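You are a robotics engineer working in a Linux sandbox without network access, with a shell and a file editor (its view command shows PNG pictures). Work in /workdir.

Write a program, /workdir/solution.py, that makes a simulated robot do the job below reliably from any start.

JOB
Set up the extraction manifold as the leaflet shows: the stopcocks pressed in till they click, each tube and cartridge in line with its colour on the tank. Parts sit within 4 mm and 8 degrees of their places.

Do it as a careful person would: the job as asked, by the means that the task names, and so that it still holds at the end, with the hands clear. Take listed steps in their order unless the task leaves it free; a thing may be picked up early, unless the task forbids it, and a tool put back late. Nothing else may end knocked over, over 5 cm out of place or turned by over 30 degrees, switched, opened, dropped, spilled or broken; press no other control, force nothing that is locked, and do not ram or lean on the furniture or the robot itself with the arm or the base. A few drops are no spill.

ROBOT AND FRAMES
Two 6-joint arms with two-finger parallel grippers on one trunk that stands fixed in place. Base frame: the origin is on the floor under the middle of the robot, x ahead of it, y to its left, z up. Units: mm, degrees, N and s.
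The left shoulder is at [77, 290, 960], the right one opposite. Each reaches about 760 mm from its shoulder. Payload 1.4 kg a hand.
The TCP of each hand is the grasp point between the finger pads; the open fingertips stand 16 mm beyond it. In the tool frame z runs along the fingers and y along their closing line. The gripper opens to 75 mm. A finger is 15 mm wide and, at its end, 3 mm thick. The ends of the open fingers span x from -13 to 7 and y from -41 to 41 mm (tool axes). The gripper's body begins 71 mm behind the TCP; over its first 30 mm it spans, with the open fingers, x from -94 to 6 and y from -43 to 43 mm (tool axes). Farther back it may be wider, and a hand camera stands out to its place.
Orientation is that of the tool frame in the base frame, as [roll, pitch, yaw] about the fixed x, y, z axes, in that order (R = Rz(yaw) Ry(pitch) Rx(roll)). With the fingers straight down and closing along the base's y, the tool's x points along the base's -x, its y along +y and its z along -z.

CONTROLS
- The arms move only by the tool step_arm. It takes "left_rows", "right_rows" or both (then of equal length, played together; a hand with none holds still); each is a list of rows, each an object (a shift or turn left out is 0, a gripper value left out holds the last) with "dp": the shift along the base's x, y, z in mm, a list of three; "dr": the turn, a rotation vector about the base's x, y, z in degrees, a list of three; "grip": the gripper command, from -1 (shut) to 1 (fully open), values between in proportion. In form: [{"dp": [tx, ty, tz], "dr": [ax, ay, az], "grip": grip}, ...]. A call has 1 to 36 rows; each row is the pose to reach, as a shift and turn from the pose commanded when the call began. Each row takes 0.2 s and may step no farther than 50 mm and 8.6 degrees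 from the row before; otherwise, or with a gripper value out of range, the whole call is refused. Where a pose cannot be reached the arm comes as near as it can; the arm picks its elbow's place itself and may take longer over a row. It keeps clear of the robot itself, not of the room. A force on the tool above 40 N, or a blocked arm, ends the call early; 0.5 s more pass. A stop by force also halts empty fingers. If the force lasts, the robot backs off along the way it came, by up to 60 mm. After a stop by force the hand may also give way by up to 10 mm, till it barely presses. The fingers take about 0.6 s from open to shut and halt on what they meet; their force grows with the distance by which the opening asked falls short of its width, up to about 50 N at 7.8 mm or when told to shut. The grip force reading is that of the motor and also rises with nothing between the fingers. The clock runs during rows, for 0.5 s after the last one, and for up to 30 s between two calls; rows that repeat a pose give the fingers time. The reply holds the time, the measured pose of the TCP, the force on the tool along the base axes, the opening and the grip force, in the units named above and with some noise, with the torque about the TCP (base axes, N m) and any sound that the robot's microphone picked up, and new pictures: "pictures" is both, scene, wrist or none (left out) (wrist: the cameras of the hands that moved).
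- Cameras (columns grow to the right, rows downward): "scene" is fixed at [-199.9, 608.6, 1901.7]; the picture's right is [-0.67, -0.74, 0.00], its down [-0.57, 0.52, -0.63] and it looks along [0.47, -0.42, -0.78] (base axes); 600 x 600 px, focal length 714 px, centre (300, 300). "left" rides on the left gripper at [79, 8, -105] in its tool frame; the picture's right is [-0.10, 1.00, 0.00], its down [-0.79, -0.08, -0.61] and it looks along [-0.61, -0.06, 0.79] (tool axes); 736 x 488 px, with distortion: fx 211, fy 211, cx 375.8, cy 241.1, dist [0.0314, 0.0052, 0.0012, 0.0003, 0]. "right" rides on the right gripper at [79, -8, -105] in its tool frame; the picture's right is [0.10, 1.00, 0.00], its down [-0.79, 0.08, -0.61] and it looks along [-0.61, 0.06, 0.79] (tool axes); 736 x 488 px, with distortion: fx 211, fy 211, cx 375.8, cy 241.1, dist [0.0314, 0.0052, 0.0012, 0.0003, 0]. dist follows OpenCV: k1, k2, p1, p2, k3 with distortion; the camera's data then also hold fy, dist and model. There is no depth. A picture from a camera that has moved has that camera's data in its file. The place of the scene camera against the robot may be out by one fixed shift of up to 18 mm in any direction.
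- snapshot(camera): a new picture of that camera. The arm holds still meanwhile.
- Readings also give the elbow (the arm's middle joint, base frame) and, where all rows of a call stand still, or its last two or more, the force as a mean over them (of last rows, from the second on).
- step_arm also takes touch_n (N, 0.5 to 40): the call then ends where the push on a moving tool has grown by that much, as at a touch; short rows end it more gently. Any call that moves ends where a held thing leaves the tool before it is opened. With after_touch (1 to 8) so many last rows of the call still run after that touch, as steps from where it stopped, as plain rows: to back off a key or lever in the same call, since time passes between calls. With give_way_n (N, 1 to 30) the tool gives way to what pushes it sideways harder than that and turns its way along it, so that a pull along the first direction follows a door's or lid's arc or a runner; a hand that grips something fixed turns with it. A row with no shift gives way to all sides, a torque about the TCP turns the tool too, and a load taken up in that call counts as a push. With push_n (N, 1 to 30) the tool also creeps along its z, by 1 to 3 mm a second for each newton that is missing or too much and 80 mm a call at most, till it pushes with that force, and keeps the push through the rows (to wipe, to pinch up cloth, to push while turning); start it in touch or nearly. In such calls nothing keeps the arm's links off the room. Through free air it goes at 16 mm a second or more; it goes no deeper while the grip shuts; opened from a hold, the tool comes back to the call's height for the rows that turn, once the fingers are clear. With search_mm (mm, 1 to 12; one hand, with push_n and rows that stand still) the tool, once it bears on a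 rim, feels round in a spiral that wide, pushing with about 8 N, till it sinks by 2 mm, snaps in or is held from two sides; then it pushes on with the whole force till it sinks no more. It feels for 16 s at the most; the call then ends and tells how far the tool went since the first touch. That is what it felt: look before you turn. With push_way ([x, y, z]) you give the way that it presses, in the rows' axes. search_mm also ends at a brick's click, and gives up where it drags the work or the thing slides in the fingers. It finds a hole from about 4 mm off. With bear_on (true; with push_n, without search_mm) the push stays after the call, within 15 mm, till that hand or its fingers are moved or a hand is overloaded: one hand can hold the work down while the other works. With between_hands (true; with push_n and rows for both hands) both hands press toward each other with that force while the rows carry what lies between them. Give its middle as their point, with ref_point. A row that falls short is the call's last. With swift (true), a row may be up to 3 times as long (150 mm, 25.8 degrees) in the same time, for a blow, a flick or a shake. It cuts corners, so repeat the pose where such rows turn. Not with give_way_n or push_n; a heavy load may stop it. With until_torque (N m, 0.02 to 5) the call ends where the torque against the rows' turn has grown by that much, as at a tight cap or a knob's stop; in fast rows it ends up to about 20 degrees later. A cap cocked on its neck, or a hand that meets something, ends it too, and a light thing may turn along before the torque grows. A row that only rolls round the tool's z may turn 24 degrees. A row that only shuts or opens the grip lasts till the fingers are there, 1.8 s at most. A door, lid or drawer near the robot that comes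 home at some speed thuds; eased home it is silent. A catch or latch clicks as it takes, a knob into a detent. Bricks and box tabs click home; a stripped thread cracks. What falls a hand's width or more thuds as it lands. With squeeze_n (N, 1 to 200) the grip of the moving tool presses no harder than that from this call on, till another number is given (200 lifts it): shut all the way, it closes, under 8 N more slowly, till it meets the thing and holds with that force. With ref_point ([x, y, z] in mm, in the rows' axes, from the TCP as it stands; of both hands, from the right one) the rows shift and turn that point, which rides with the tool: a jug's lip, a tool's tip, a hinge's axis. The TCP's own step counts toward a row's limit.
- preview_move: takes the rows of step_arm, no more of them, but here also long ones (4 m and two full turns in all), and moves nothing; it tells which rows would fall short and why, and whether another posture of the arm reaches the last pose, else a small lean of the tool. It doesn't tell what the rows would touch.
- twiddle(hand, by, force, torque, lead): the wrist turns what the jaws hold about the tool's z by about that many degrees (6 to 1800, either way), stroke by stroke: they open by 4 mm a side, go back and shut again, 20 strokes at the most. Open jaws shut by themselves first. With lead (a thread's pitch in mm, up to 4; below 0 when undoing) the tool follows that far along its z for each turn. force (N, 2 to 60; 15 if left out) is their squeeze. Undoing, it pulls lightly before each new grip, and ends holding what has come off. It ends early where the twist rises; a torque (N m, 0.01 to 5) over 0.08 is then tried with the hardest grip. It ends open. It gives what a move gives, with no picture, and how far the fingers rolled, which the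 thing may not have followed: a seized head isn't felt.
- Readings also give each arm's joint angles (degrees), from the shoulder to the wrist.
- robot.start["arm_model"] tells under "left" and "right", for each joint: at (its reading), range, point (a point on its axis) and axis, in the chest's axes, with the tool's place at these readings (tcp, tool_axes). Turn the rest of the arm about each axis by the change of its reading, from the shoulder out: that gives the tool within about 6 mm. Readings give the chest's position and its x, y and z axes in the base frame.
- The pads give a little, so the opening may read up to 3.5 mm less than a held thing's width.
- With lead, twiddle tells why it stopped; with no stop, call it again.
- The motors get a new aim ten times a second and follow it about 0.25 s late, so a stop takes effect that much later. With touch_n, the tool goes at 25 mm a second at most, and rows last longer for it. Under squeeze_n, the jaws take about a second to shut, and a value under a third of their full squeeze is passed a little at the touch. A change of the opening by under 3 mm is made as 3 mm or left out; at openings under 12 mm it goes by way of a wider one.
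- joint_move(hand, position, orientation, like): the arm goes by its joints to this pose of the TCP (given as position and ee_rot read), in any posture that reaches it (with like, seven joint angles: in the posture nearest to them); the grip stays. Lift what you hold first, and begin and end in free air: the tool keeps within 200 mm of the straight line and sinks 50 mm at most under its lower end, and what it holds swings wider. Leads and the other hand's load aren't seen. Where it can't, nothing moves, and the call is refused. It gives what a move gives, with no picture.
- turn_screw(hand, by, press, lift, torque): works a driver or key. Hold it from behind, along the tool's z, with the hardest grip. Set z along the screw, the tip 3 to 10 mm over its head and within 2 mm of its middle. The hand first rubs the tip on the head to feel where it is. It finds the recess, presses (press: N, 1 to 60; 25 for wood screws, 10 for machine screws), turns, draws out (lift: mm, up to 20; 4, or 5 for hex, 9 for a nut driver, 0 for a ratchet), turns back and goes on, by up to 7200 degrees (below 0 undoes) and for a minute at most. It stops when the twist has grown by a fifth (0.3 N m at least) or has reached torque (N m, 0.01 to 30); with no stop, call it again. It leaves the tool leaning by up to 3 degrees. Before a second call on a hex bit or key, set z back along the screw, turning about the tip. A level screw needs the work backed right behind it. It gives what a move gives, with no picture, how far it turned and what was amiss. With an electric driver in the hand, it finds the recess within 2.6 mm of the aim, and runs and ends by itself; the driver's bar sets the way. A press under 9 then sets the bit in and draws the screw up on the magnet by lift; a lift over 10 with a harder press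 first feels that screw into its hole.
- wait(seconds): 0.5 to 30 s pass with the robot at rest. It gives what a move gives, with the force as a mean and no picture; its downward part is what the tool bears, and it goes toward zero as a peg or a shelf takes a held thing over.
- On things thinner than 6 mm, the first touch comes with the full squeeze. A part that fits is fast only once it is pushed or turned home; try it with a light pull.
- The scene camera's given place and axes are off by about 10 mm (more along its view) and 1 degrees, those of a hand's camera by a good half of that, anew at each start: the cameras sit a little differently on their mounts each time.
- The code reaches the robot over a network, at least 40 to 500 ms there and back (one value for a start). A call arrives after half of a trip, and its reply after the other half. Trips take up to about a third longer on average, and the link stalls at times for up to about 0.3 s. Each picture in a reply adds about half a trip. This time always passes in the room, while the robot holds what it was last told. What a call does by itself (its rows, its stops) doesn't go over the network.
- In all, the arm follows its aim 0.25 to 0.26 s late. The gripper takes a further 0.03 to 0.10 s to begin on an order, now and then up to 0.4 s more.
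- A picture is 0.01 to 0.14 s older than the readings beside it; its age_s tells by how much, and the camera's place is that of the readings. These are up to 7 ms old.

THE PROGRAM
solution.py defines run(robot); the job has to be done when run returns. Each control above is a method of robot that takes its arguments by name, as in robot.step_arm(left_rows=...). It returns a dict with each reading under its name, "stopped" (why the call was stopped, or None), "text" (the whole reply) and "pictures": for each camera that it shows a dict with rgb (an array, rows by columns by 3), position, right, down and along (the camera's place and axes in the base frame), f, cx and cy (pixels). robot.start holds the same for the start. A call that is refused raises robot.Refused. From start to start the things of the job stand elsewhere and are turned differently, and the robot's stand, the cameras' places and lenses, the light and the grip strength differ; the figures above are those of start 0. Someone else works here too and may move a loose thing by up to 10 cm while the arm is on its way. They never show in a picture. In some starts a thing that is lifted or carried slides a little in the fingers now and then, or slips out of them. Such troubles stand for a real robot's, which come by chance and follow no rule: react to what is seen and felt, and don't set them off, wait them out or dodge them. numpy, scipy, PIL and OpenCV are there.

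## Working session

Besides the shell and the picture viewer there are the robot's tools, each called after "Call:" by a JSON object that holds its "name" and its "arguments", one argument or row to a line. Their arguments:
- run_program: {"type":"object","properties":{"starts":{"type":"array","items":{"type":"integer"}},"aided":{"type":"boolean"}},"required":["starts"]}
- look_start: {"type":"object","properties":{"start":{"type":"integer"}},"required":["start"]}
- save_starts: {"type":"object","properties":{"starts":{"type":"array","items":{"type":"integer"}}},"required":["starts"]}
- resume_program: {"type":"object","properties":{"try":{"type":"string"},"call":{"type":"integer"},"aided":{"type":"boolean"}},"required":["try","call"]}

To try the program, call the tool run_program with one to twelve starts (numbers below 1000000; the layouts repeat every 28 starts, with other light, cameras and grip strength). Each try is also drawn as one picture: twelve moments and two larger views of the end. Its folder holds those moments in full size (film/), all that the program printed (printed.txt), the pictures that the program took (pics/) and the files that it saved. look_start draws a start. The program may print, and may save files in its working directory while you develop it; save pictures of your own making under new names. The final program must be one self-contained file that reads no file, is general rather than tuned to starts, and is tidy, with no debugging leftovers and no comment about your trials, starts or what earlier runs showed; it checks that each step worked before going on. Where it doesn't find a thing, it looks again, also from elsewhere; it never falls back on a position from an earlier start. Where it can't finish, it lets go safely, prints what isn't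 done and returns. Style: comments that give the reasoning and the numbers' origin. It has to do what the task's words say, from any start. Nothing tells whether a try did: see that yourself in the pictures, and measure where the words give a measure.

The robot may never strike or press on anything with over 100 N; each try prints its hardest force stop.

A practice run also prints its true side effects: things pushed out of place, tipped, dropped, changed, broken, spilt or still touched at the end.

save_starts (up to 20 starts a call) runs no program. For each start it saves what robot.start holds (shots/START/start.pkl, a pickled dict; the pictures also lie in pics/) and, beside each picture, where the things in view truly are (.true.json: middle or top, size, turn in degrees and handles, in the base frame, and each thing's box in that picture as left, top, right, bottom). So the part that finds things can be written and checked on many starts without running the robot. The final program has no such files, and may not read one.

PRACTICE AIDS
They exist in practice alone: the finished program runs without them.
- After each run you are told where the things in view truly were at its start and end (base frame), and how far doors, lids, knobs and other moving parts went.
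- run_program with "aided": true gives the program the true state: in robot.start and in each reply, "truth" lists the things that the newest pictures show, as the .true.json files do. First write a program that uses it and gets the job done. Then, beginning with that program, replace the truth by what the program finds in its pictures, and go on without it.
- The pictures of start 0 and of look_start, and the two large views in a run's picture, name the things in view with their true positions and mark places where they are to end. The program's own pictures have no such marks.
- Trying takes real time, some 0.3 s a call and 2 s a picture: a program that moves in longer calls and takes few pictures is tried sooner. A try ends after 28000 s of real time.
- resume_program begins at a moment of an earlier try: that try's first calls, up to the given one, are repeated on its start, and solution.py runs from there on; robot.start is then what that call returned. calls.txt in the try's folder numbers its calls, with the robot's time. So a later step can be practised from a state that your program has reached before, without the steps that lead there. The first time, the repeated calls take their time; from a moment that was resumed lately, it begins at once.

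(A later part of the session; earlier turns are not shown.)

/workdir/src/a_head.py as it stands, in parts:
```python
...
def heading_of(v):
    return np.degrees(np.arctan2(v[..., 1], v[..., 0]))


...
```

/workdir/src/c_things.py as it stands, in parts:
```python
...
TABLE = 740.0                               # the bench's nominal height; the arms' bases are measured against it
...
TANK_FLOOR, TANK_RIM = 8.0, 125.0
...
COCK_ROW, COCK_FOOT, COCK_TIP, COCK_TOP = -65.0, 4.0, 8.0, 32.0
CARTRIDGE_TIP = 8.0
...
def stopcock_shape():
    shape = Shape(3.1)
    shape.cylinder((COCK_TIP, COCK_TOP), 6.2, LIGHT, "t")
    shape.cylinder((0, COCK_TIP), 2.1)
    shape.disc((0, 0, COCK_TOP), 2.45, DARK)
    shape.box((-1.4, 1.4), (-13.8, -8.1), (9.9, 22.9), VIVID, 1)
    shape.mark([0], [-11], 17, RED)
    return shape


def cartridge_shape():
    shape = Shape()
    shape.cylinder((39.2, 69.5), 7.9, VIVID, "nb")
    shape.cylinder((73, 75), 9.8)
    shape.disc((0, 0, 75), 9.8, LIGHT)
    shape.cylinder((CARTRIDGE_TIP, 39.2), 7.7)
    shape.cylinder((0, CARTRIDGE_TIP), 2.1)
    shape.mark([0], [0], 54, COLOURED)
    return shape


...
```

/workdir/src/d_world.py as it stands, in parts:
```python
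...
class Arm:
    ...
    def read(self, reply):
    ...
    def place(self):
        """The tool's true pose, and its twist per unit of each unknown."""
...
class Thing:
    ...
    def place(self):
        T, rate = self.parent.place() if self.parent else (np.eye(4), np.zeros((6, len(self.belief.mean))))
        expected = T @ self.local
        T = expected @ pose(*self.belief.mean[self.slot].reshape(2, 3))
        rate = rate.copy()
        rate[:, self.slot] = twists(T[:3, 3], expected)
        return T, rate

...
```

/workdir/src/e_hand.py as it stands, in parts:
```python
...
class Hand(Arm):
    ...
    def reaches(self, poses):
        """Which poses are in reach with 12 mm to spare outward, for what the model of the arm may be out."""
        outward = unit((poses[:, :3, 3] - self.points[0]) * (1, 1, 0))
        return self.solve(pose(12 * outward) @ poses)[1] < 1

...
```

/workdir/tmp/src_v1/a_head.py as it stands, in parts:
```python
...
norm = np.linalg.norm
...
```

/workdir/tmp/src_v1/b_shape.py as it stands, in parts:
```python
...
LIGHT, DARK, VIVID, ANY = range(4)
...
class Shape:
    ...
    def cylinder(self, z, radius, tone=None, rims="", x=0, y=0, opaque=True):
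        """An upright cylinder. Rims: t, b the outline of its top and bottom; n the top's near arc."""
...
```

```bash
            points = np.vstack([points, apply(inverse(here) @ self.held.pose(), self.held.shape.skin(12))])
        for level in max(here[2, 3], goal[2, 3]) + np.arange(0, 250, 12):
            up, over = raised(here, level - here[2, 3]), raised(goal, level - goal[2, 3])
            if clearance(between(up, over, 20), points, obstacles, 15).min() >= 15:
                break
        else:
            raise Setback(f"the {self.name} hand finds no free way")
        for leg, grip in ((up, None), (over, width), (goal, None)):
            if norm(difference(leg, self.pose())) > 5 or grip:
                self.go(leg, width=grip)

    def withdraw(self):
        """Draws the open fingers 40 mm away from what they stand around: backward if that is as free, else upward."""
        here, obstacles = self.pose(), self.world.obstacles(self)
        ways = [between(here, goal, 8) for goal in (here @ pose(-40 * Z), raised(here, 40))]
        self.go(max(ways, key=lambda way: clearance(way, self.skin(self.width), obstacles, 3).sum())[-1], 6)

    def picture(self):
        return self.world.see(self, self.send(np.zeros((1, 6)), pictures="wrist")["pictures"][self.name])

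    def look(self):
        """Takes a picture and learns from it. Returns it, with the share of each thing's outline that it bears out."""
        picture = self.picture()
        if self.held:
            self.world.follow(self, picture, self.held)
        shares = self.world.absorb(self, picture, skip=self.other.fingers)
        # The small parts are mostly white or clear and show few edges; their colour in its place proves as much.
        shares.update(dict.fromkeys(self.world.read_marks(self, picture), 1))
        return picture, shares

    def calibrate(self):
        """Finds the camera's true mount from the outline of the open fingers."""
        picture, prior = self.picture(), self.belief.mean
        for shift in grid((0, -6, 6), (0, -6, 6)):
            self.belief.mean = prior.copy()
            self.belief.mean[self.mount][:2] += shift
            cov, tally = self.world.fit(self, picture, [self.fingers], prior, 10)
            due, agree = tally[self.fingers]
            if agree > 0.85 * due:
                self.belief.cov, self.calibrated = cov, True
                return
        self.belief.mean = prior


E
cat > src/f_job.py <<'E'
# ---------------------------------------------------------------- the job

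class Part(Thing):
    """A thing to be put in. It is gripped on an upright round piece of it."""

    def __init__(self, world, name, shape, girth, height, depth, entry, play=0.2, mass=0.0, keyed=False, falls=(0,)):
        super().__init__(world, name, shape, play)
        self.girth = girth      # the diameter of the gripped piece
        self.height = height    # where the tool's axis crosses the part's
        self.depth = depth      # how far beyond the TCP that is
        self.entry = entry      # how far above its seat the part first meets what takes it
        self.mass = mass
        self.keyed = keyed      # whether its turn about its own axis matters
        self.falls = falls      # how far above its seat it may be let go
        self.agreed = np.inf    # how many of its edge points agreed when its hand last looked at it

    def grasp(self, heading, tilt):
        """The tool in the part's frame."""
        return hand_pose(self.height * Z, heading, tilt) @ pose(-self.depth * Z)

    def fall(self):
        self.put(None, pose(np.r_[self.pose()[:2, 3], TABLE], -90 * Z), [40, 40, 4, 1, 1, 20])
        self.found = False


# Where a hand looks from, as x, y and z from a spot on the table, heading and tilt; y and heading count outward.
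VIEWS = [(-80, 0, 220, 0, 25), (-70, 100, 180, 15, 15), (-80, -170, 200, -30, 30), (-10, -40, 190, 15, 40),
         (-110, -50, 280, 0, 15), (-110, -150, 280, 0, 30), (-110, 120, 260, 0, 30), (10, 30, 260, 0, 25)]


class Job:
    def __init__(self, robot):
        world = self.world = World()
        self.left, self.right = self.hands = [Hand(robot, world, name) for name in ("left", "right")]
        self.left.other, self.right.other = self.right, self.left
        self.tank = Thing(world, "tank", tank_shape(), 0.4)
        self.tube_board = Thing(world, "tube board", tube_board_shape(), 0.1)
        self.cartridge_board = Thing(world, "cartridge board", cartridge_board_shape(), 0.1)
        self.rack = Part(world, "rack", rack_shape(), 13.8, 100, 3, TANK_RIM - TANK_FLOOR, 0.8, 0.15, True)
        self.lid = Part(world, "lid", lid_shape(), 23.8, 55, 0, LID_UNDERSIDE, 1.0, 0.25, True)
        # Next to the tank's end walls the fingers have no room at full depth; there a tube slides the last bit.
        self.tubes = [Part(world, "tube", tube_shape(), 16, 92, 6, RACK_TOP - RACK_FLOOR, falls=(0, 6, 12)) for _ in SLOTS]
        self.stopcocks = [Part(world, "stopcock", stopcock_shape(), 12.4, 26, 4, COCK_TIP, keyed=True) for _ in SLOTS]
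        self.cartridges = [Part(world, "cartridge", cartridge_shape(), 17, 50, 7, CARTRIDGE_TIP) for _ in SLOTS]
        for parts, board, y, z in ((self.tubes, self.tube_board, 0, 0), (self.cartridges, self.cartridge_board, 0, 0),
                                   (self.stopcocks, self.cartridge_board, COCK_ROW, COCK_FOOT)):
            for part, x in zip(parts, SLOTS):
                part.put(board, pose((x, y, MAT + z)), [0.3, 0.3, 0.2, 0.3, 0.3, 2 if part.keyed else 0.02])
                part.found = True

    # ------------------------------------------------------------ finding

    def find(self, hand, things, spot, least=1):
        """Looks over the table round a spot from one place after another, till the things are found."""
        seen = set()
        for count, (x, y, z, heading, tilt) in enumerate(VIEWS):
            if count >= least and len(seen) == len(things):
                break
            view = hand_pose((spot[0] + x, spot[1] + hand.side * y, TABLE + z), hand.side * heading, tilt)[None]
            if hand.reaches(view)[0] and clearance(view, hand.skin(OPEN), self.world.obstacles(hand), 25)[0] >= 25:
                hand.travel(view[0], OPEN)
                if not hand.calibrated:
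                    hand.calibrate()
                if hand.calibrated:
                    picture, shares = hand.look()
                    seen |= {thing for thing in things if thing not in seen and
                             (shares.get(thing, 0) > 0.6 or self.world.search(hand, picture, thing))}
        if len(seen) < len(things):
            raise Setback("not found: " + ", ".join(thing.name for thing in things if thing not in seen))

    def survey(self):
        """Each hand looks over its side of the table and the middle. Four views apiece teach the arm's errors."""
        for hand, things in ((self.right, (self.cartridge_board, self.rack, self.tank)),
                             (self.left, (self.tube_board, self.lid, self.tank))):
            for thing, y, z in zip(things, (300, 300, 0), (0, MAT, 0)):
                if not thing.found:
                    thing.put(None, pose((510, hand.side * y, TABLE + z), -90 * Z), [80, 80, 0.2, 0.05, 0.05, 20])
            self.find(hand, things, (510, 300 * hand.side), 4)
            self.park(hand)

    def find_lost(self):
        for thing in self.world.things:
            if not thing.found:
                spot = thing.pose()[:2, 3]
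                hand = min(self.hands, key=lambda hand: (hand.held is not None, -hand.side * spot[1]))
                self.park(hand.other)
                self.find(hand, [thing], spot)

    def lose(self, thing):
        """Gives up a thing's place: someone may have moved it by up to 100 mm."""
        thing.loosen([55, 55, 3, 1.5, 1.5, 20 * getattr(thing, "keyed", True) + 0.02])
        thing.found = False
        raise Setback(f"the {thing.name} is not where it was")

    def look(self, hands, *expected):
        """These hands look. The expected things must show, and no loose thing in view may have left its place."""
        best = {}
        for hand in hands:
            for thing, share in hand.look()[1].items():
                best[thing] = max(share, best.get(thing, 0))
        for thing in (self.tank, self.rack, self.lid):
            if thing.parent is None and best.get(thing, 1) < 0.25:
                self.lose(thing)
        for thing in expected:
            if best.get(thing, 0) < 0.35:
                self.lose(thing)

    def park(self, hand):
        hand.travel(hand_pose((400, 330 * hand.side, 1000), 0, 30))

    # ------------------------------------------------------------ planning

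    def effort(self, hand, part, T, grasps, lift, falls=(0,)):
        """For each grasp of the part at T, how awkward it is, and by how much it is best held higher."""
        poses, obstacles = T @ grasps, self.world.obstacles(part, *self.hands)
        reached = hand.reaches(poses)
        reached[reached] = hand.reaches(raised(poses[reached], lift))
        costs = np.full((len(falls), len(poses)), np.inf)
        for cost, fall in zip(costs, falls):
            room = clearance(raised(poses[reached], fall), hand.skin(part.girth + 6), obstacles, 8)
            cost[reached] = 0.3 * (8 - room) ** 2 + 0.4 * fall
        # Pointing away from its shoulder and downward, the arm has the most room in its wrist and presses best.
        askew = (heading_of(poses[:, :3, 2]) - heading_of(poses[:, :3, 3] - hand.points[0]) + 180) % 360 - 180
        return costs.min(0) + (askew / 30) ** 2 + 3 * (1 + poses[:, 2, 2]), np.array(falls)[costs.argmin(0)]

    def plan(self, part, seat):
        """Chooses hand, grasp, the part's turn at its seat and its fall: in reach at both ends and clear of all around."""
        headings, tilts = np.arange(-20, 201, 10.0), np.arange(20, 76, 5.0)
        grasps = part.grasp(*grid(tilts, headings).T[::-1])
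        spins = headings - headings[:, None]
        plans = []
        for hand in self.hands:
            lift = max(seat[2, 3] + part.entry - part.pose()[2, 3], 0) + 25
            at_pick = self.effort(hand, part, part.pose(), grasps, lift)[0].reshape(len(tilts), -1, 1)
            if np.isfinite(at_pick).any():
                at_seat, falls = (v.reshape(len(tilts), 1, -1) for v in
                                  self.effort(hand, part, seat, grasps, part.entry + 25, part.falls))
                total = at_pick + at_seat + np.where(part.keyed & (spins != 0), np.inf, 0)
                t, p, s = np.unravel_index(total.argmin(), total.shape)
                plans.append((total.min(), hand, part.grasp(headings[p], tilts[t]), spins[p, s], falls[t, 0, s]))
        cost, *best = min(plans, key=lambda plan: plan[0], default=[np.inf])
        if np.isinf(cost):
            raise Setback(f"the {part.name} or its place is out of reach")
        return best

    def watch(self, hand, part, grasp, seat):
        """Brings the idle hand's camera to where it sees the part's way in, best at right angles to the other camera."""
        stations = [part.pose()] + [raised(seat, height) for height in (0, part.entry + 20)]
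        busy = [(shape, T @ grasp) for T in stations for shape in (hand.other.fingers.shape, hand.other.gripper.shape)]
        standing = self.world.obstacles(part, *self.hands)
        place = apply(seat, (part.entry + 5) * Z)
        # The place is to lie beside and below the fingers, which fill the middle of the picture.
        distances, sideways, headings, tilts = grid((160, 200, 250, 310), (-0.9, 0, 0.9), range(-75, 16, 15), (20, 35, 50)).T
        spots = distances[:, None] * unit(np.outer(sideways, X) - 0.35 * Y + Z)
        poses = hand_pose((0, 0, 0), hand.side * headings, tilts)
        poses[:, :3, 3] = place - np.einsum("nij,nj->ni", poses[:, :3, :3], apply(hand.lens, spots))
        eyes = (poses @ hand.lens)[:, :3, 3]
        other_sight = unit((place - (seat @ grasp @ hand.other.lens)[:3, 3])[:2])
        costs = distances / 60 + 3 * (unit((place - eyes)[:, :2]) @ other_sight) ** 2
        for shape, T in standing + busy[-2:]:
            costs += 3 * shape.hides(apply(inverse(T), place), apply(inverse(T), eyes), np.zeros(len(eyes)))
        # The leaflet stands behind the tank, so the hand keeps to the near side.
        free = hand.reaches(poses) & (poses[:, 0, 3] < place[0] + 30)
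        obstacles = standing + busy + [(part.shape, T) for T in stations]
        costs[~free] = np.inf
        costs[free] += 30 - clearance(poses[free], hand.skin(hand.width), obstacles, 30)
        hand.travel(poses[costs.argmin()])

    # ------------------------------------------------------------ the steps

    def pick(self, hand, part, grasp):
        hand.travel(raised(part.pose() @ grasp, 38), part.girth + 14)
        self.look([hand], part)
        hand.settle(raised(part.pose() @ grasp, 30), 1.5)
        hand.go(raised(part.pose() @ grasp, 1), 6)
        self.look([hand], part)
        hand.settle(part.pose() @ grasp, 0.8)
        hand.grip(0)
        if abs(hand.width - part.girth + 1) > 3:
            hand.grip(part.girth + 14)
            hand.withdraw()
            self.lose(part)
        if part.parent:
            part.parent.jolt()
        part.put(hand, inverse(hand.pose()) @ part.pose(), [0.8, 0.8, 1, 1.5, 1.5, 2 if part.keyed else 0.02])
        hand.held, hand.load, part.agreed = part, part.mass, np.inf
        hand.look()

    def carry(self, hand, T):
        part = hand.held
        hand.go(raised(hand.pose(), 45), 6)
        hand.look()
        hand.travel(T @ inverse(part.pose()) @ hand.pose())

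    def lower(self, hand, seat, end):
        """Lowers the held part to that height over its seat, steering it as it goes, unless it comes to bear first."""
        part, lag = hand.held, 0
        while lag < 6:
            step = difference(seat, part.pose())
            height = -step[2]
            if height < end + 0.7:
                break
            # Short steps where it enters and where it lands: each one also takes out some of the miss sideways.
            stride = min(2.5 if height > part.entry - 5 else np.clip(height - end - 4, 2.5, 12), height - end + 0.3)
            hand.nudge(part.pose(), np.r_[0.7 * step[:2], -stride, 0.4 * step[3:]])
            # In free air the hand lags its aim by 3 mm at the most; 6 mm is a push of some 3 N.
            lag = max(0, lag + part.pose()[2, 3] - seat[2, 3] - height + stride)
        if lag > 3:
            hand.send([np.r_[(lag - 2) * Z, 0, 0, 0]] * 3)

    def insert(self, hand, base, local, fall):
        """Lines the held part up over its seat and lowers it. Where it lands on the rim, it goes up and aims anew."""
        part = hand.held
        for attempt in range(8):
            for _ in range(4):
                self.look([hand, hand.other])
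                step = difference(raised(base.pose() @ local, part.entry + 8), part.pose())
                if norm(step[:2]) < 1.5 and abs(step[2]) < 3 and norm(step[3:]) < 1.5:
                    break
                hand.nudge(part.pose(), step)
            # Later attempts feel round in a spiral, in case the pictures mislead the same way each time.
            aside = apply(pose(degrees=137 * attempt * Z), 0.35 * max(attempt - 1, 0) * X)
            self.lower(hand, pose(aside) @ base.pose() @ local, fall + 3)
            base.jolt()
            self.look([hand, hand.other])
            if (part.pose() - base.pose() @ local)[2, 3] < fall + 5.5:
                self.lower(hand, base.pose() @ local, fall + 0.8)
                return
            hand.go(raised(hand.pose(), (base.pose() @ local - part.pose())[2, 3] + part.entry + 8), 5)
        raise Setback(f"the {part.name} does not go in")

    def release(self, hand, base, local):
        part = hand.held
        hand.held, hand.load = None, 0
        hand.grip(part.girth + 7)
        part.put(base, local, [2 * part.play, 2 * part.play, 1, 0.5, 0.5, 1.5 if part.keyed else 0.02])
        base.jolt()
        hand.withdraw()

    def set_in(self, part, base, local):
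        """One try at taking a part from wherever it is to its seat on the base."""
        self.find_lost()
        hand = part.parent
        if not isinstance(hand, Hand):
            hand, grasp, spin, fall = self.plan(part, base.pose() @ local)
            self.way = grasp, local @ pose(degrees=spin * Z), fall
        grasp, local, fall = self.way
        self.watch(hand.other, part, grasp, base.pose() @ local)
        standing = part.parent is base
        if not hand.held:
            self.pick(hand, part, grasp)
        if not (standing and part in self.stopcocks):
            self.carry(hand, raised(base.pose() @ local, part.entry + 15))
            self.insert(hand, base, local, fall)
        snapped = part not in self.stopcocks or hand.press()
        self.release(hand, base, local)
        self.look([hand, hand.other])
        miss = difference(part.pose(), base.pose() @ local)
        if not snapped:
            raise Setback("the stopcock has not clicked")
        if norm(miss[:3]) > 3.2 or norm(miss[3:]) > 6:
            raise Setback(f"the {part.name} sits {norm(miss[:3]):.1f} mm and {norm(miss[3:]):.1f} degrees off")

    def persist(self, action, *arguments):
        for tries_left in reversed(range(5)):
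            try:
                return action(*arguments)
            except Setback as setback:
                print("Setback:", setback)
                if not tries_left:
                    raise

    def matching(self, parts, port):
        """Takes from the list the first of the parts that are most like the port's label in colour."""
        colour = self.tank.votes[port].argmax()
        part = max(parts, key=lambda part: (part.votes[0].argmax() == colour or unit(part.votes[0])[colour] - 1))
        parts.remove(part)
        return part

    def assemble(self):
        """The leaflet's order. Each row is filled from its far end, so that the hand never reaches over what stands."""
        self.persist(self.survey)
        self.persist(self.set_in, self.rack, self.tank, pose(TANK_FLOOR * Z))
        tubes, cartridges = self.tubes[::-1], list(self.cartridges)
        for port in reversed(range(6)):
            self.persist(self.set_in, self.matching(tubes, port), self.rack, pose((PORTS[port], 0, RACK_FLOOR)))
        self.persist(self.set_in, self.lid, self.tank, pose(LID_SEAT * Z))
        stopcocks = self.stopcocks[::-1]
        for port, stopcock in enumerate(stopcocks):
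            self.persist(self.set_in, stopcock, self.lid, pose((PORTS[port], 0, PORT_TOP - COCK_TIP)))
        for port, stopcock in enumerate(stopcocks):
            self.persist(self.set_in, self.matching(cartridges, port), stopcock, pose((COCK_TOP - CARTRIDGE_TIP) * Z))
        for hand in self.hands:
            self.park(hand)


def run(robot):
    try:
        Job(robot).assemble()
    except (Setback, robot.Refused) as trouble:
        print("Not done:", trouble)
E
cat > dev/debug.py <<'E'


# ======== development hooks
import pickle, time, os, traceback, builtins
np.set_printoptions(precision=1, suppress=True, linewidth=200)
_LOG = open("log.txt", "w"); _N = [0]; _T0 = time.time()
def _p(*w):
    builtins.print(_N[0], *[np.round(x, 1) if isinstance(x, (float, np.floating)) else x for x in w], file=_LOG, flush=True)
def print(*w):
    builtins.print(_N[0], *w); _p("!!", *w)
class _Robot:
    def __init__(s, r): s.r = r; s.start = r.start; s.Refused = r.Refused; s.truth = None; s.calls = []
    def __getattr__(s, n):
        def call(**k):
            rep = getattr(s.r, n)(**k); _N[0] += 1
            if rep.get("truth"): s.truth = rep["truth"]
            extra = {a: b for a, b in rep.items() if not a.startswith(("left_", "right_", "chest", "left joints", "right joints", "stops so", "stopped in")) and a not in ("text", "pictures", "truth", "time_s", "taken") and b}
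            if "pictures" not in k or extra:
                h = "left" if "left_rows" in k else "right"; rows = k.get(h + "_rows", [{"dp": [0], "dr": [0]}])
                _p("   ", n[:4], h[0], len(rows), np.array(rows[-1]["dp"]), np.array(rows[-1]["dr"]), {a: b for a, b in k.items() if "rows" not in a} or "", "->", rep[h + "_position"], "F", rep[h + "_force"], "w", rep[h + "_width"], rep[h + "_finger_force"], ("EXTRA", extra) if extra else "")
            s.calls.append((n, k, {a: b for a, b in rep.items() if a != "pictures"}))
            return rep
        return call
def _draw(W, arm, pic, k=2):
    im = cv2.resize(pic.rgb.astype(np.uint8), None, fx=k, fy=k, interpolation=cv2.INTER_CUBIC)
    for p in W.outlines(arm.camera()[0], pic, [t for t in W.things if t.known()])[2]:
        cv2.circle(im, tuple(int(round(a)) for a in (p + .5) * k - .5), 1, (255, 0, 255), -1)
    return im[::-1, ::-1, ::-1]
_PLAIN = (int, float, bool, str, np.ndarray, np.floating, np.integer, np.bool_, tuple, type(None))
def _state(W):
    ix = lambda p: None if p is None else W.things.index(p) if isinstance(p, Thing) else p.name
    return dict(mean=W.belief.mean.copy(), cov=W.belief.cov[np.triu_indices(len(W.belief.cov))],
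                things=[(ix(t.parent), {k: (v.copy() if isinstance(v, np.ndarray) else v) for k, v in vars(t).items() if k in ("local", "found", "votes", "agreed", "lying", "snapped")}) for t in W.things],
                arms={t.parent.name: {k: getattr(t.parent, k, None) for k in ("reading", "angles", "width", "load", "grey", "lens", "calibrated", "force")} for t in W.things if t.name == "fingers"})
_picture = Hand.picture
def _picture2(self):
    pic = _picture(self)
    if DEBUG_STATE: st = _state(self.world); st["arm"] = self.name; pickle.dump(st, open("s%04d.pkl" % _N[0], "wb"))
    self._before = self.pose()
    return pic
Hand.picture = _picture2
_look = Hand.look
def _look2(self, *a, **k):
    held = self.other.held or self.held
    h0 = held and inverse(held.parent.pose()) @ held.pose()
    raw = {}; absorb = self.world.absorb
    self.world.absorb = lambda *a, **k: (raw.update(absorb(*a, **k)), dict(raw))[1]
    try: pic, shares = _look(self, *a, **k)
    finally: del self.world.absorb
    by = {}
    for t, v in raw.items(): by.setdefault(t.name[:5] + ("B" if "board" in t.name else "") + ("*" if t is held else ""), []).append(v)
    _p("  look", self.name[0], "jump", difference(self.pose(), self._before)[:3], " ".join("%s %.2f" % (n, np.median(v)) for n, v in by.items()), ("held", difference(inverse(h0) @ inverse(held.parent.pose()) @ held.pose(), np.eye(4)), int(min(held.agreed, 999))) if held else "")
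    if DEBUG_PICS: cv2.imwrite("v%04d.jpg" % _N[0], _draw(self.world, self, pic), [cv2.IMWRITE_JPEG_QUALITY, 75])
    return pic, shares
Hand.look = _look2
def _wrap(cls, name, tell):
    f = getattr(cls, name)
    def g(self, *a, **k):
        r = f(self, *a, **k); _p("*", name, *tell(self, r, *a)); return r
    setattr(cls, name, g)
def _ht(T): return int(round(heading_of(T[:3, 2]))), int(round(np.degrees(np.arccos(-T[2, 2]))))
def _room(job, r, part, seat):
    ob = job.world.obstacles(part, *job.hands); sk = r[0].skin(part.girth + 6)
    return clearance(np.array([part.pose() @ r[1], raised(seat @ pose(degrees=r[2] * Z) @ r[1], r[3])]), sk, ob, 8)
_wrap(World, "search", lambda s, r, arm, pic, t, *a: (arm.name[0], t.name, r, t.pose()[:3, 3], heading_of(t.pose()[:3, 0])))
_wrap(Job, "plan", lambda s, r, part, seat: (part.name, s.world.things.index(part), r[0].name, _ht(r[1]), "spin", r[2], "fall", r[3], "room", _room(s, r, part, seat)))
_wrap(Job, "watch", lambda s, r, hand, *a: (hand.name, hand.pose()[:3, 3], _ht(hand.pose())))
_wrap(Job, "pick", lambda s, r, hand, part, grasp: (part.name, hand.width, difference(part.pose() @ grasp, hand.pose())))
_wrap(Job, "lower", lambda s, r, hand, seat, end: (float(end), difference(hand.held.pose(), seat), hand.force))
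_wrap(Hand, "press", lambda s, r: (r, max(c[2][s.name + "_force"][2] for c in s.robot.calls[-4:]), s.force))
_wrap(Job, "set_in", lambda s, r, part, base, local: (part.name, "miss", difference(part.pose(), base.pose() @ part.local), "lid", difference(s.lid.pose(), s.tank.pose() @ pose(LID_SEAT * Z)) if s.lid.parent is s.tank else "", "rack", difference(s.rack.pose(), s.tank.pose() @ pose(TANK_FLOOR * Z))[[0, 1, 2, 5]], "real %.0f" % (time.time() - _T0)))
DEBUG_PICS = DEBUG_STATE = True
_run = run
def run(robot):
    r = _Robot(robot)
    try: _run(r)
    except Exception: _p(traceback.format_exc()); builtins.print(traceback.format_exc()[-400:])
    finally:
        pickle.dump(({k: v for k, v in robot.start.items()}, r.calls), open("calls.pkl", "wb")); builtins.print("real %.0f" % (time.time() - _T0))
E
cat > dev/resume.py <<'E'


def _restore(job, st):
    W = job.world; n = len(st["mean"]); C = np.zeros((n, n)); C[np.triu_indices(n)] = st["cov"]
    W.belief.mean, W.belief.cov = st["mean"].copy(), C + C.T - np.diag(np.diag(C))
    hands = {h.name: h for h in job.hands}
    for t, row in zip(W.things, st["things"]):
        p, d = row if len(row) == 2 else (row[0], dict(local=row[1], found=row[2], votes=row[3]))
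        t.parent = None if p is None else hands[p] if isinstance(p, str) else W.things[p]
        vars(t).update(d)
        if isinstance(t, Part) and isinstance(p, str): hands[p].held = t
    for name, d in st["arms"].items():
        hands[name].calibrated = True
        for k, v in d.items():
            if v is not None: setattr(hands[name], k, v)
        hands[name].fingers.shape = finger_shape(hands[name].width)
def _resumed(robot, tries):
    """tries: list of (first folder, state file); picks the one whose reading fits."""
    best = None
    for first, state in tries:
        st = pickle.load(open("/workdir/runs/" + state, "rb"))
        if "left_position" not in robot.start: best = (0, first, st); break
        d = sum(norm(st["arms"][h]["reading"][:3, 3] - robot.start[h + "_position"]) for h in ("left", "right"))
        if best is None or d < best[0]: best = (d, first, st)
    _p("resumed", best[:2])
    robot.start = pickle.load(open("/workdir/runs/" + best[1] + "/calls.pkl", "rb"))[0]
    job = Job(robot); _restore(job, best[2]); return job
E
cat > dev/offl.py <<'E'
"""Offline helpers: from offl import *"""
import sys, os, glob, json, pickle, time
_src = "".join(open(f).read() for f in sorted(glob.glob('/workdir/src/*.py'))) + open('/workdir/dev/resume.py').read()
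exec(compile(_src, 'all', 'exec'))
np.set_printoptions(precision=1, suppress=True, linewidth=200)
class _Fake:
    def __init__(s, start): s.start = start
def load(run, n, first=None):
    start = pickle.load(open('/workdir/runs/%s/calls.pkl' % (first or run), 'rb'))[0]
    job = Job(_Fake(start)); st = pickle.load(open('/workdir/runs/%s/s%04d.pkl' % (run, n), 'rb')); _restore(job, st)
    return job, {h.name: h for h in job.hands}[st['arm']]
def ht(T): return int(round(heading_of(T[:3, 2]))), int(round(np.degrees(np.arccos(-T[2, 2]))))
E
cat > dev/t1.py <<'E'
from offl import *
for run,n in (('006_start1',76),('006_start4',82)):
    job,_=load(run,n)
    for h in job.hands: h.travel=lambda T,*a:print('   watch',T[:3,3],ht(T))
    def go(part,base,local):
        t=time.time(); seat=base.pose()@local; r=job.plan(part,seat)
        ob = job.world.obstacles(part, *job.hands); sk = r[0].skin(part.girth + 6); s2=seat @ pose(degrees=r[2] * Z)
        print(part.name,r[0].name,ht(r[1]),r[2:],clearance(np.array([part.pose() @ r[1], raised(s2 @ r[1], r[3])]), sk, ob, 8),'%.1fs'%(time.time()-t),end='')
        job.watch(r[0].other,part,r[1],s2); part.put(base,local,[1]*6); return r
    for p in range(5,-1,-1): go(job.tubes[p],job.rack,pose((PORTS[p],0,RACK_FLOOR)))
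    go(job.lid,job.tank,pose(LID_SEAT*Z))
    for p in range(6):
        go(job.stopcocks[5-p],job.lid,pose((PORTS[p],0,PORT_TOP-COCK_TIP)))
        if p<3: go(job.stopcocks[5-p],job.lid,pose((PORTS[p],0,PORT_TOP-COCK_TIP)))
    for p in range(6): go(job.cartridges[p],job.stopcocks[5-p],pose((0,0,24)))
E
cd dev && python t1.py
```

```text
Traceback (most recent call last):
  File "/workdir/dev/t1.py", line 3, in <module>
    job,_=load(run,n)
          ~~~~^^^^^^^
  File "/workdir/dev/offl.py", line 10, in load
    job = Job(_Fake(start)); st = pickle.load(open('/workdir/runs/%s/s%04d.pkl' % (run, n), 'rb')); _restore(job, st)
                                              ~~~~^^^^^^^^^^^^^^^^^^^^^^^^^^^^^^^^^^^^^^^^^^^^^^^
FileNotFoundError: [Errno 2] No such file or directory: '/workdir/runs/006_start1/s0076.pkl'
```

```bash
cd /workdir && ls runs/006_start1/s007*.pkl runs/006_start4/s008*.pkl; cd dev; sed -i "s/('006_start1',76),('006_start4',82)/('006_start1',75),('006_start4',82)/" t1.py; python t1.py
```

```text
runs/006_start1/s0070.pkl
runs/006_start1/s0071.pkl
runs/006_start1/s0074.pkl
runs/006_start1/s0075.pkl
runs/006_start1/s0079.pkl
runs/006_start4/s0081.pkl
runs/006_start4/s0082.pkl
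runs/006_start4/s0086.pkl
runs/006_start4/s0089.pkl
tube left (80, 55) [np.float64(-80.0), np.int64(0)] [8.  5.7] 1.3s   watch [ 509.8 -167.3  873.4] (-15, 50)
tube left (80, 35) [np.float64(0.0), np.int64(0)] [8.  5.9] 1.3s   watch [ 570.6 -174.5  896.9] (15, 35)
tube left (90, 35) [np.float64(-10.0), np.int64(0)] [8.  5.9] 1.5s   watch [ 570.1 -144.5  896.9] (15, 35)
tube left (90, 25) [np.float64(-20.0), np.int64(0)] [8. 8.] 1.6s   watch [ 547.  -123.8  926.5] (15, 35)
tube left (100, 35) [np.float64(-20.0), np.int64(0)] [8.  5.9] 2.0s   watch [546.5 -93.8 926.6] (15, 35)
tube left (100, 30) [np.float64(-90.0), np.int64(12)] [8.  3.5] 1.8s   watch [387.1 216.6 865.7] (45, 50)
lid left (70, 30) [np.float64(0.0), np.int64(0)] [8. 8.] 1.2s   watch [ 546.1 -158.4  983. ] (15, 35)
stopcock right (110, 55) [np.float64(0.0), np.int64(0)] [5.2 5.8] 0.8s   watch [569.  298.7 971. ] (-15, 35)
stopcock left (70, 70) [np.float64(0.0), np.int64(0)] [7.8 7.8] 1.2s   watch [570.7  18.4 947.2] (15, 50)
stopcock right (110, 55) [np.float64(0.0), np.int64(0)] [5.2 5.8] 1.3s   watch [569.4 268.7 971. ] (-15, 35)
stopcock right (120, 70) [np.float64(0.0), np.int64(0)] [7.8 7.8] 1.2s   watch [570. 237. 941.] (0, 20)
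stopcock right (100, 55) [np.float64(0.0), np.int64(0)] [5.2 5.8] 1.4s   watch [516.9 177.9 974.4] (-75, 50)
stopcock left (80, 60) [np.float64(0.0), np.int64(0)] [6.4 6.4] 1.3s   watch [567.8 -77.1 970.6] (15, 35)
stopcock right (110, 55) [np.float64(0.0), np.int64(0)] [5.2 5.8] 1.4s   watch [570.7 170.7 971. ] (-15, 35)
stopcock right (110, 55) [np.float64(0.0), np.int64(0)] [5.2 5.8] 1.4s   watch [571.1 140.7 971. ] (-15, 35)
stopcock right (110, 55) [np.float64(0.0), np.int64(0)] [5.2 5.8] 1.5s   watch [571.5 110.7 971. ] (-15, 35)
cartridge left (40, 65) [np.float64(30.0), np.int64(0)] [4.2 8. ] 1.2s   watch [570.8  18.4 971.2] (15, 50)
cartridge right (100, 65) [np.float64(50.0), np.int64(0)] [4.2 7.8] 1.2s   watch [507.4 232.3 972.1] (15, 50)
cartridge right (100, 65) [np.float64(50.0), np.int64(0)] [4.2 7.8] 1.1s   watch [466.9 226.  988.5] (15, 50)
cartridge right (90, 65) [np.float64(30.0), np.int64(0)] [4.2 8. ] 1.1s   watch [467.8 158.  988.5] (15, 50)
cartridge right (90, 65) [np.float64(60.0), np.int64(0)] [4.2 7.8] 1.1s   watch [468.2 128.  988.5] (15, 50)
cartridge right (80, 65) [np.float64(70.0), np.int64(0)] [4.3 7.8] 0.9s   watch [468.6  98.  988.5] (15, 50)
tube left (90, 55) [np.float64(-90.0), np.int64(0)] [8.  5.6] 2.3s   watch [ 548.7 -194.7  842.6] (-15, 20)
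tube left (90, 40) [np.float64(-60.0), np.int64(6)] [8. 6.] 1.1s   watch [ 472.2 -207.8  897. ] (-15, 35)
tube left (100, 35) [np.float64(-80.0), np.int64(0)] [8. 6.] 1.2s   watch [355.9   4.6 866.3] (60, 50)
tube left (100, 30) [np.float64(-30.0), np.int64(0)] [8. 8.] 1.5s   watch [ 477.5 -112.9  922.4] (75, 50)
tube left (100, 30) [np.float64(-80.0), np.int64(0)] [8.  7.1] 1.6s   watch [343.  101.7 866.5] (60, 50)
tube left (110, 35) [np.float64(-110.0), np.int64(12)] [8.  3.4] 1.7s   watch [353.1 174.1 866.6] (45, 50)
lid left (80, 35) [np.float64(0.0), np.int64(0)] [8. 8.] 0.9s   watch [ 490.1 -115.5 1016. ] (75, 35)
stopcock right (90, 55) [np.float64(0.0), np.int64(0)] [5.2 5.8] 0.9s   watch [535.1 256.8 970.8] (-15, 35)
stopcock left (60, 70) [np.float64(0.0), np.int64(0)] [7.8 7.8] 1.5s   watch [504.7 -28.1 947.6] (0, 50)
stopcock right (100, 55) [np.float64(0.0), np.int64(0)] [5.1 5.8] 1.0s   watch [538.9 227.1 970.8] (-15, 35)
stopcock right (120, 70) [np.float64(0.0), np.int64(0)] [7.8 7.8] 1.5s   watch [525.  195.4 946.3] (0, 35)
stopcock right (100, 55) [np.float64(0.0), np.int64(0)] [5.2 5.8] 1.0s   watch [542.8 197.3 970.8] (-15, 35)
stopcock right (100, 65) [np.float64(0.0), np.int64(0)] [7. 7.] 1.5s   watch [543.3 165.7 940.8] (0, 20)
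stopcock right (100, 55) [np.float64(0.0), np.int64(0)] [5.2 5.8] 1.4s   watch [551.6 129.9 970.8] (-15, 35)
stopcock right (100, 55) [np.float64(0.0), np.int64(0)] [5.1 5.8] 1.4s   watch [555.5 100.2 970.8] (-15, 35)
stopcock right (100, 55) [np.float64(0.0), np.int64(0)] [5.2 5.8] 1.5s   watch [559.4  70.4 970.8] (-15, 35)
cartridge left (30, 65) [np.float64(30.0), np.int64(0)] [4.3 8. ] 1.2s   watch [534.  -60.1 994.8] (15, 35)
cartridge right (90, 65) [np.float64(60.0), np.int64(0)] [4.2 7.8] 1.2s   watch [476.9 190.6 971.8] (15, 50)
cartridge right (80, 65) [np.float64(70.0), np.int64(0)] [4.1 7.8] 0.9s   watch [347.3   6.1 963.9] (-60, 50)
cartridge right (80, 65) [np.float64(30.0), np.int64(0)] [4.1 8. ] 0.9s   watch [ 503.3  184.3 1008. ] (-15, 50)
cartridge right (70, 65) [np.float64(40.0), np.int64(0)] [4.2 5.7] 0.9s   watch [ 452.2   78.6 1020.1] (-60, 50)
cartridge right (70, 65) [np.float64(40.0), np.int64(0)] [4.3 5.7] 0.9s   watch [ 456.1   48.8 1020.1] (-60, 50)
```

```bash
cd /workdir && cat > dev/ed.py <<'E'
def sub(f,a,b,n=1):
    f='/workdir/'+f; s=open(f).read(); assert s.count(a)>=1,(f,a); assert n==0 or s.count(a)==1,('many',a); open(f,'w').write(s.replace(a,b))
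def cut(f,a,b,new):
    """replace from the start of a up to (not including) b"""
    f='/workdir/'+f; s=open(f).read(); i=s.index(a); j=len(s) if b is None else s.index(b,i+1); open(f,'w').write(s[:i]+new+s[j:])
E
cd dev && python - <<'E'
from ed import *
f='src/f_job.py'
sub(f,'12.4, 26, 4,','12.4, 26, 7,')
sub(f,'17, 50, 7,','19, 63, 5,')
sub(f,'''obstacles, 8)
            cost[reached] = 0.3 * (8 - room) ** 2 + 0.4 * fall''','''obstacles, 7)
            cost[reached] = 0.3 * (7 - room) ** 2 + 0.4 * fall''')
cut(f,'        # Pointing away from its shoulder','    def plan','''        # Near its shoulder, pointing away from it and downward, the arm is steadiest and presses best.
        outward = poses[:, :3, 3] - hand.points[0]
        askew = (heading_of(poses[:, :3, 2]) - heading_of(outward) + 180) % 360 - 180
        posture = (norm(outward, axis=1) / 250) ** 2 + (askew / 30) ** 2 + 5 * (1 + poses[:, 2, 2])
        return costs.min(0) + posture, np.array(falls)[costs.argmin(0)]

''')
sub(f,'range(-75, 16, 15)','range(-60, 16, 15)')
sub(f,'''        # The leaflet stands behind the tank, so the hand keeps to the near side.
        free = hand.reaches(poses) & (poses[:, 0, 3] < place[0] + 30)
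''','''        # The hand keeps short of the leaflet behind the tank, above the tank's rim, and to its own side.
        x, y, z = poses[:, :3, 3].T
        free = hand.reaches(poses) & (x < place[0] + 30) & (hand.side * (y - place[1]) > 50) & (z > TABLE + TANK_RIM + 20)
''')
f='src/c_things.py'
sub(f,'shape.cylinder((CARTRIDGE_TIP, 39.2), 7.7)','shape.cylinder((CARTRIDGE_TIP, 24), 7.7, ANY)\n    shape.cylinder((24, 39.2), 7.7)')
sub(f,'shape.cylinder((0, CARTRIDGE_TIP), 2.1)','shape.cylinder((0, CARTRIDGE_TIP), 2.1, ANY)')
sub(f,'shape.cylinder((0, COCK_TIP), 2.1)','shape.cylinder((0, COCK_TIP), 2.1, ANY)')
E
python t1.py | sed 's/np.float64//g;s/np.int64//g'
```

```text
tube left (80, 55) [(-80.0), (0)] [8.  5.7] 1.3s   watch [ 468.8 -190.8  889.9] (-15, 50)
tube left (80, 35) [(0.0), (0)] [8.  5.9] 1.4s   watch [ 570.6 -174.5  896.9] (15, 35)
tube left (90, 30) [(-20.0), (0)] [8.  5.1] 1.5s   watch [ 570.1 -144.5  896.9] (15, 35)
tube left (90, 25) [(-30.0), (0)] [8.  7.1] 1.7s   watch [ 524.3 -117.8  935.6] (0, 20)
tube left (100, 20) [(-20.0), (0)] [8.  5.4] 1.9s   watch [546.5 -93.8 926.6] (15, 35)
tube left (100, 30) [(-90.0), (12)] [8.  3.5] 1.9s   watch [416.9 -31.1 910. ] (-15, 50)
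lid left (70, 30) [(0.0), (0)] [8. 8.] 1.2s   watch [ 546.1 -158.4  983. ] (15, 35)
stopcock right (120, 50) [(0.0), (0)] [6.6 7.2] 1.2s   watch [548.9 300.5 971.9] (0, 20)
stopcock left (70, 20) [(0.0), (0)] [7.3 7.3] 1.2s   watch [547.1 -22.5 963.7] (15, 50)
stopcock right (110, 50) [(0.0), (0)] [6.6 7.2] 1.2s   watch [569.4 268.7 971. ] (-15, 35)
stopcock left (70, 25) [(0.0), (0)] [6.6 6.6] 1.2s   watch [567.4 -47.1 970.6] (15, 35)
stopcock right (100, 45) [(0.0), (0)] [6.4 7. ] 1.3s   watch [569.8 238.7 971. ] (-15, 35)
stopcock left (70, 25) [(0.0), (0)] [6.6 6.6] 1.2s   watch [567.8 -77.1 970.6] (15, 35)
stopcock right (110, 35) [(0.0), (0)] [6.3 6.9] 1.4s   watch [570.7 170.7 971. ] (-15, 35)
stopcock right (110, 30) [(0.0), (0)] [6.4 7. ] 1.4s   watch [551.  146.1 964.5] (-15, 50)
stopcock right (110, 30) [(0.0), (0)] [6.4 7. ] 1.6s   watch [551.4 116.1 964.5] (-15, 50)
cartridge left (40, 45) [(30.0), (0)] [8. 8.] 1.2s   watch [ 491.7  -58.4 1024.1] (0, 35)
cartridge right (100, 60) [(50.0), (0)] [8.  5.9] 1.1s   watch [507.4 232.3 972.1] (15, 50)
cartridge right (100, 50) [(50.0), (0)] [8.  6.2] 1.1s   watch [466.9 226.  988.5] (15, 50)
cartridge right (90, 40) [(20.0), (0)] [8. 8.] 1.1s   watch [ 548.7  218.2 1024.4] (-15, 35)
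cartridge right (90, 40) [(60.0), (0)] [8.  5.3] 0.8s   watch [468.2 128.  988.5] (15, 50)
cartridge right (80, 40) [(70.0), (0)] [8.  5.3] 0.8s   watch [468.6  98.  988.5] (15, 50)
tube left (90, 55) [(-90.0), (0)] [8.  5.6] 2.4s   watch [ 456.1 -232.2  890.2] (-15, 50)
tube left (90, 40) [(-50.0), (6)] [8.  5.8] 1.2s   watch [ 492.4 -217.3  890.2] (0, 50)
tube left (100, 35) [(-80.0), (0)] [8. 6.] 1.3s   watch [ 448.2 -172.7  890.3] (-15, 50)
tube left (100, 30) [(-40.0), (0)] [8. 7.] 1.7s   watch [ 439.3 -105.3  890.4] (-15, 50)
tube left (100, 30) [(-20.0), (0)] [8.  5.6] 1.8s   watch [ 516.1 -136.4  926.7] (15, 35)
tube left (110, 35) [(-110.0), (12)] [8.  3.4] 1.8s   watch [431.4 -45.8 890.5] (-15, 50)
lid left (60, 30) [(0.0), (0)] [8. 8.] 0.9s   watch [ 524.1 -200.7  983.1] (15, 35)
stopcock right (100, 40) [(0.0), (0)] [6.3 6.9] 0.9s   watch [535.1 256.8 970.8] (-15, 35)
stopcock left (60, 20) [(0.0), (0)] [7.3 7.3] 1.5s   watch [534.  -60.1 970.8] (15, 35)
stopcock right (100, 35) [(0.0), (0)] [6.3 6.9] 1.0s   watch [538.9 227.1 970.8] (-15, 35)
stopcock left (70, 25) [(0.0), (0)] [6.6 6.6] 1.5s   watch [537.9 -89.9 970.8] (15, 35)
stopcock right (100, 35) [(0.0), (0)] [6.3 6.9] 1.0s   watch [542.8 197.3 970.8] (-15, 35)
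stopcock left (70, 25) [(0.0), (0)] [6.6 6.6] 1.5s   watch [ 541.8 -119.6  970.8] (15, 35)
stopcock right (100, 25) [(0.0), (0)] [6.5 7.1] 1.4s   watch [531.6 135.3 964.2] (-15, 50)
stopcock right (100, 25) [(0.0), (0)] [6.4 7.1] 1.5s   watch [535.5 105.5 964.2] (-15, 50)
stopcock right (100, 20) [(0.0), (0)] [6.7 7.3] 1.5s   watch [539.3  75.8 964.2] (-15, 50)
cartridge right (90, 45) [(30.0), (0)] [8. 8.] 1.2s   watch [535.5 225.2 964.8] (0, 20)
cartridge right (90, 45) [(60.0), (0)] [8.  5.8] 1.2s   watch [491.7 194.6 970.3] (15, 35)
cartridge right (80, 45) [(70.0), (0)] [8.  5.8] 0.8s   watch [439.9 184.5 988.3] (15, 50)
cartridge right (80, 35) [(30.0), (0)] [8. 8.] 0.9s   watch [ 503.3  184.3 1008. ] (-15, 50)
cartridge right (70, 40) [(80.0), (0)] [8.  5.3] 0.9s   watch [441.3  -7.1 998. ] (-30, 50)
cartridge right (70, 40) [(80.0), (0)] [8.  5.3] 0.9s   watch [445.2 -36.9 998. ] (-30, 50)
```

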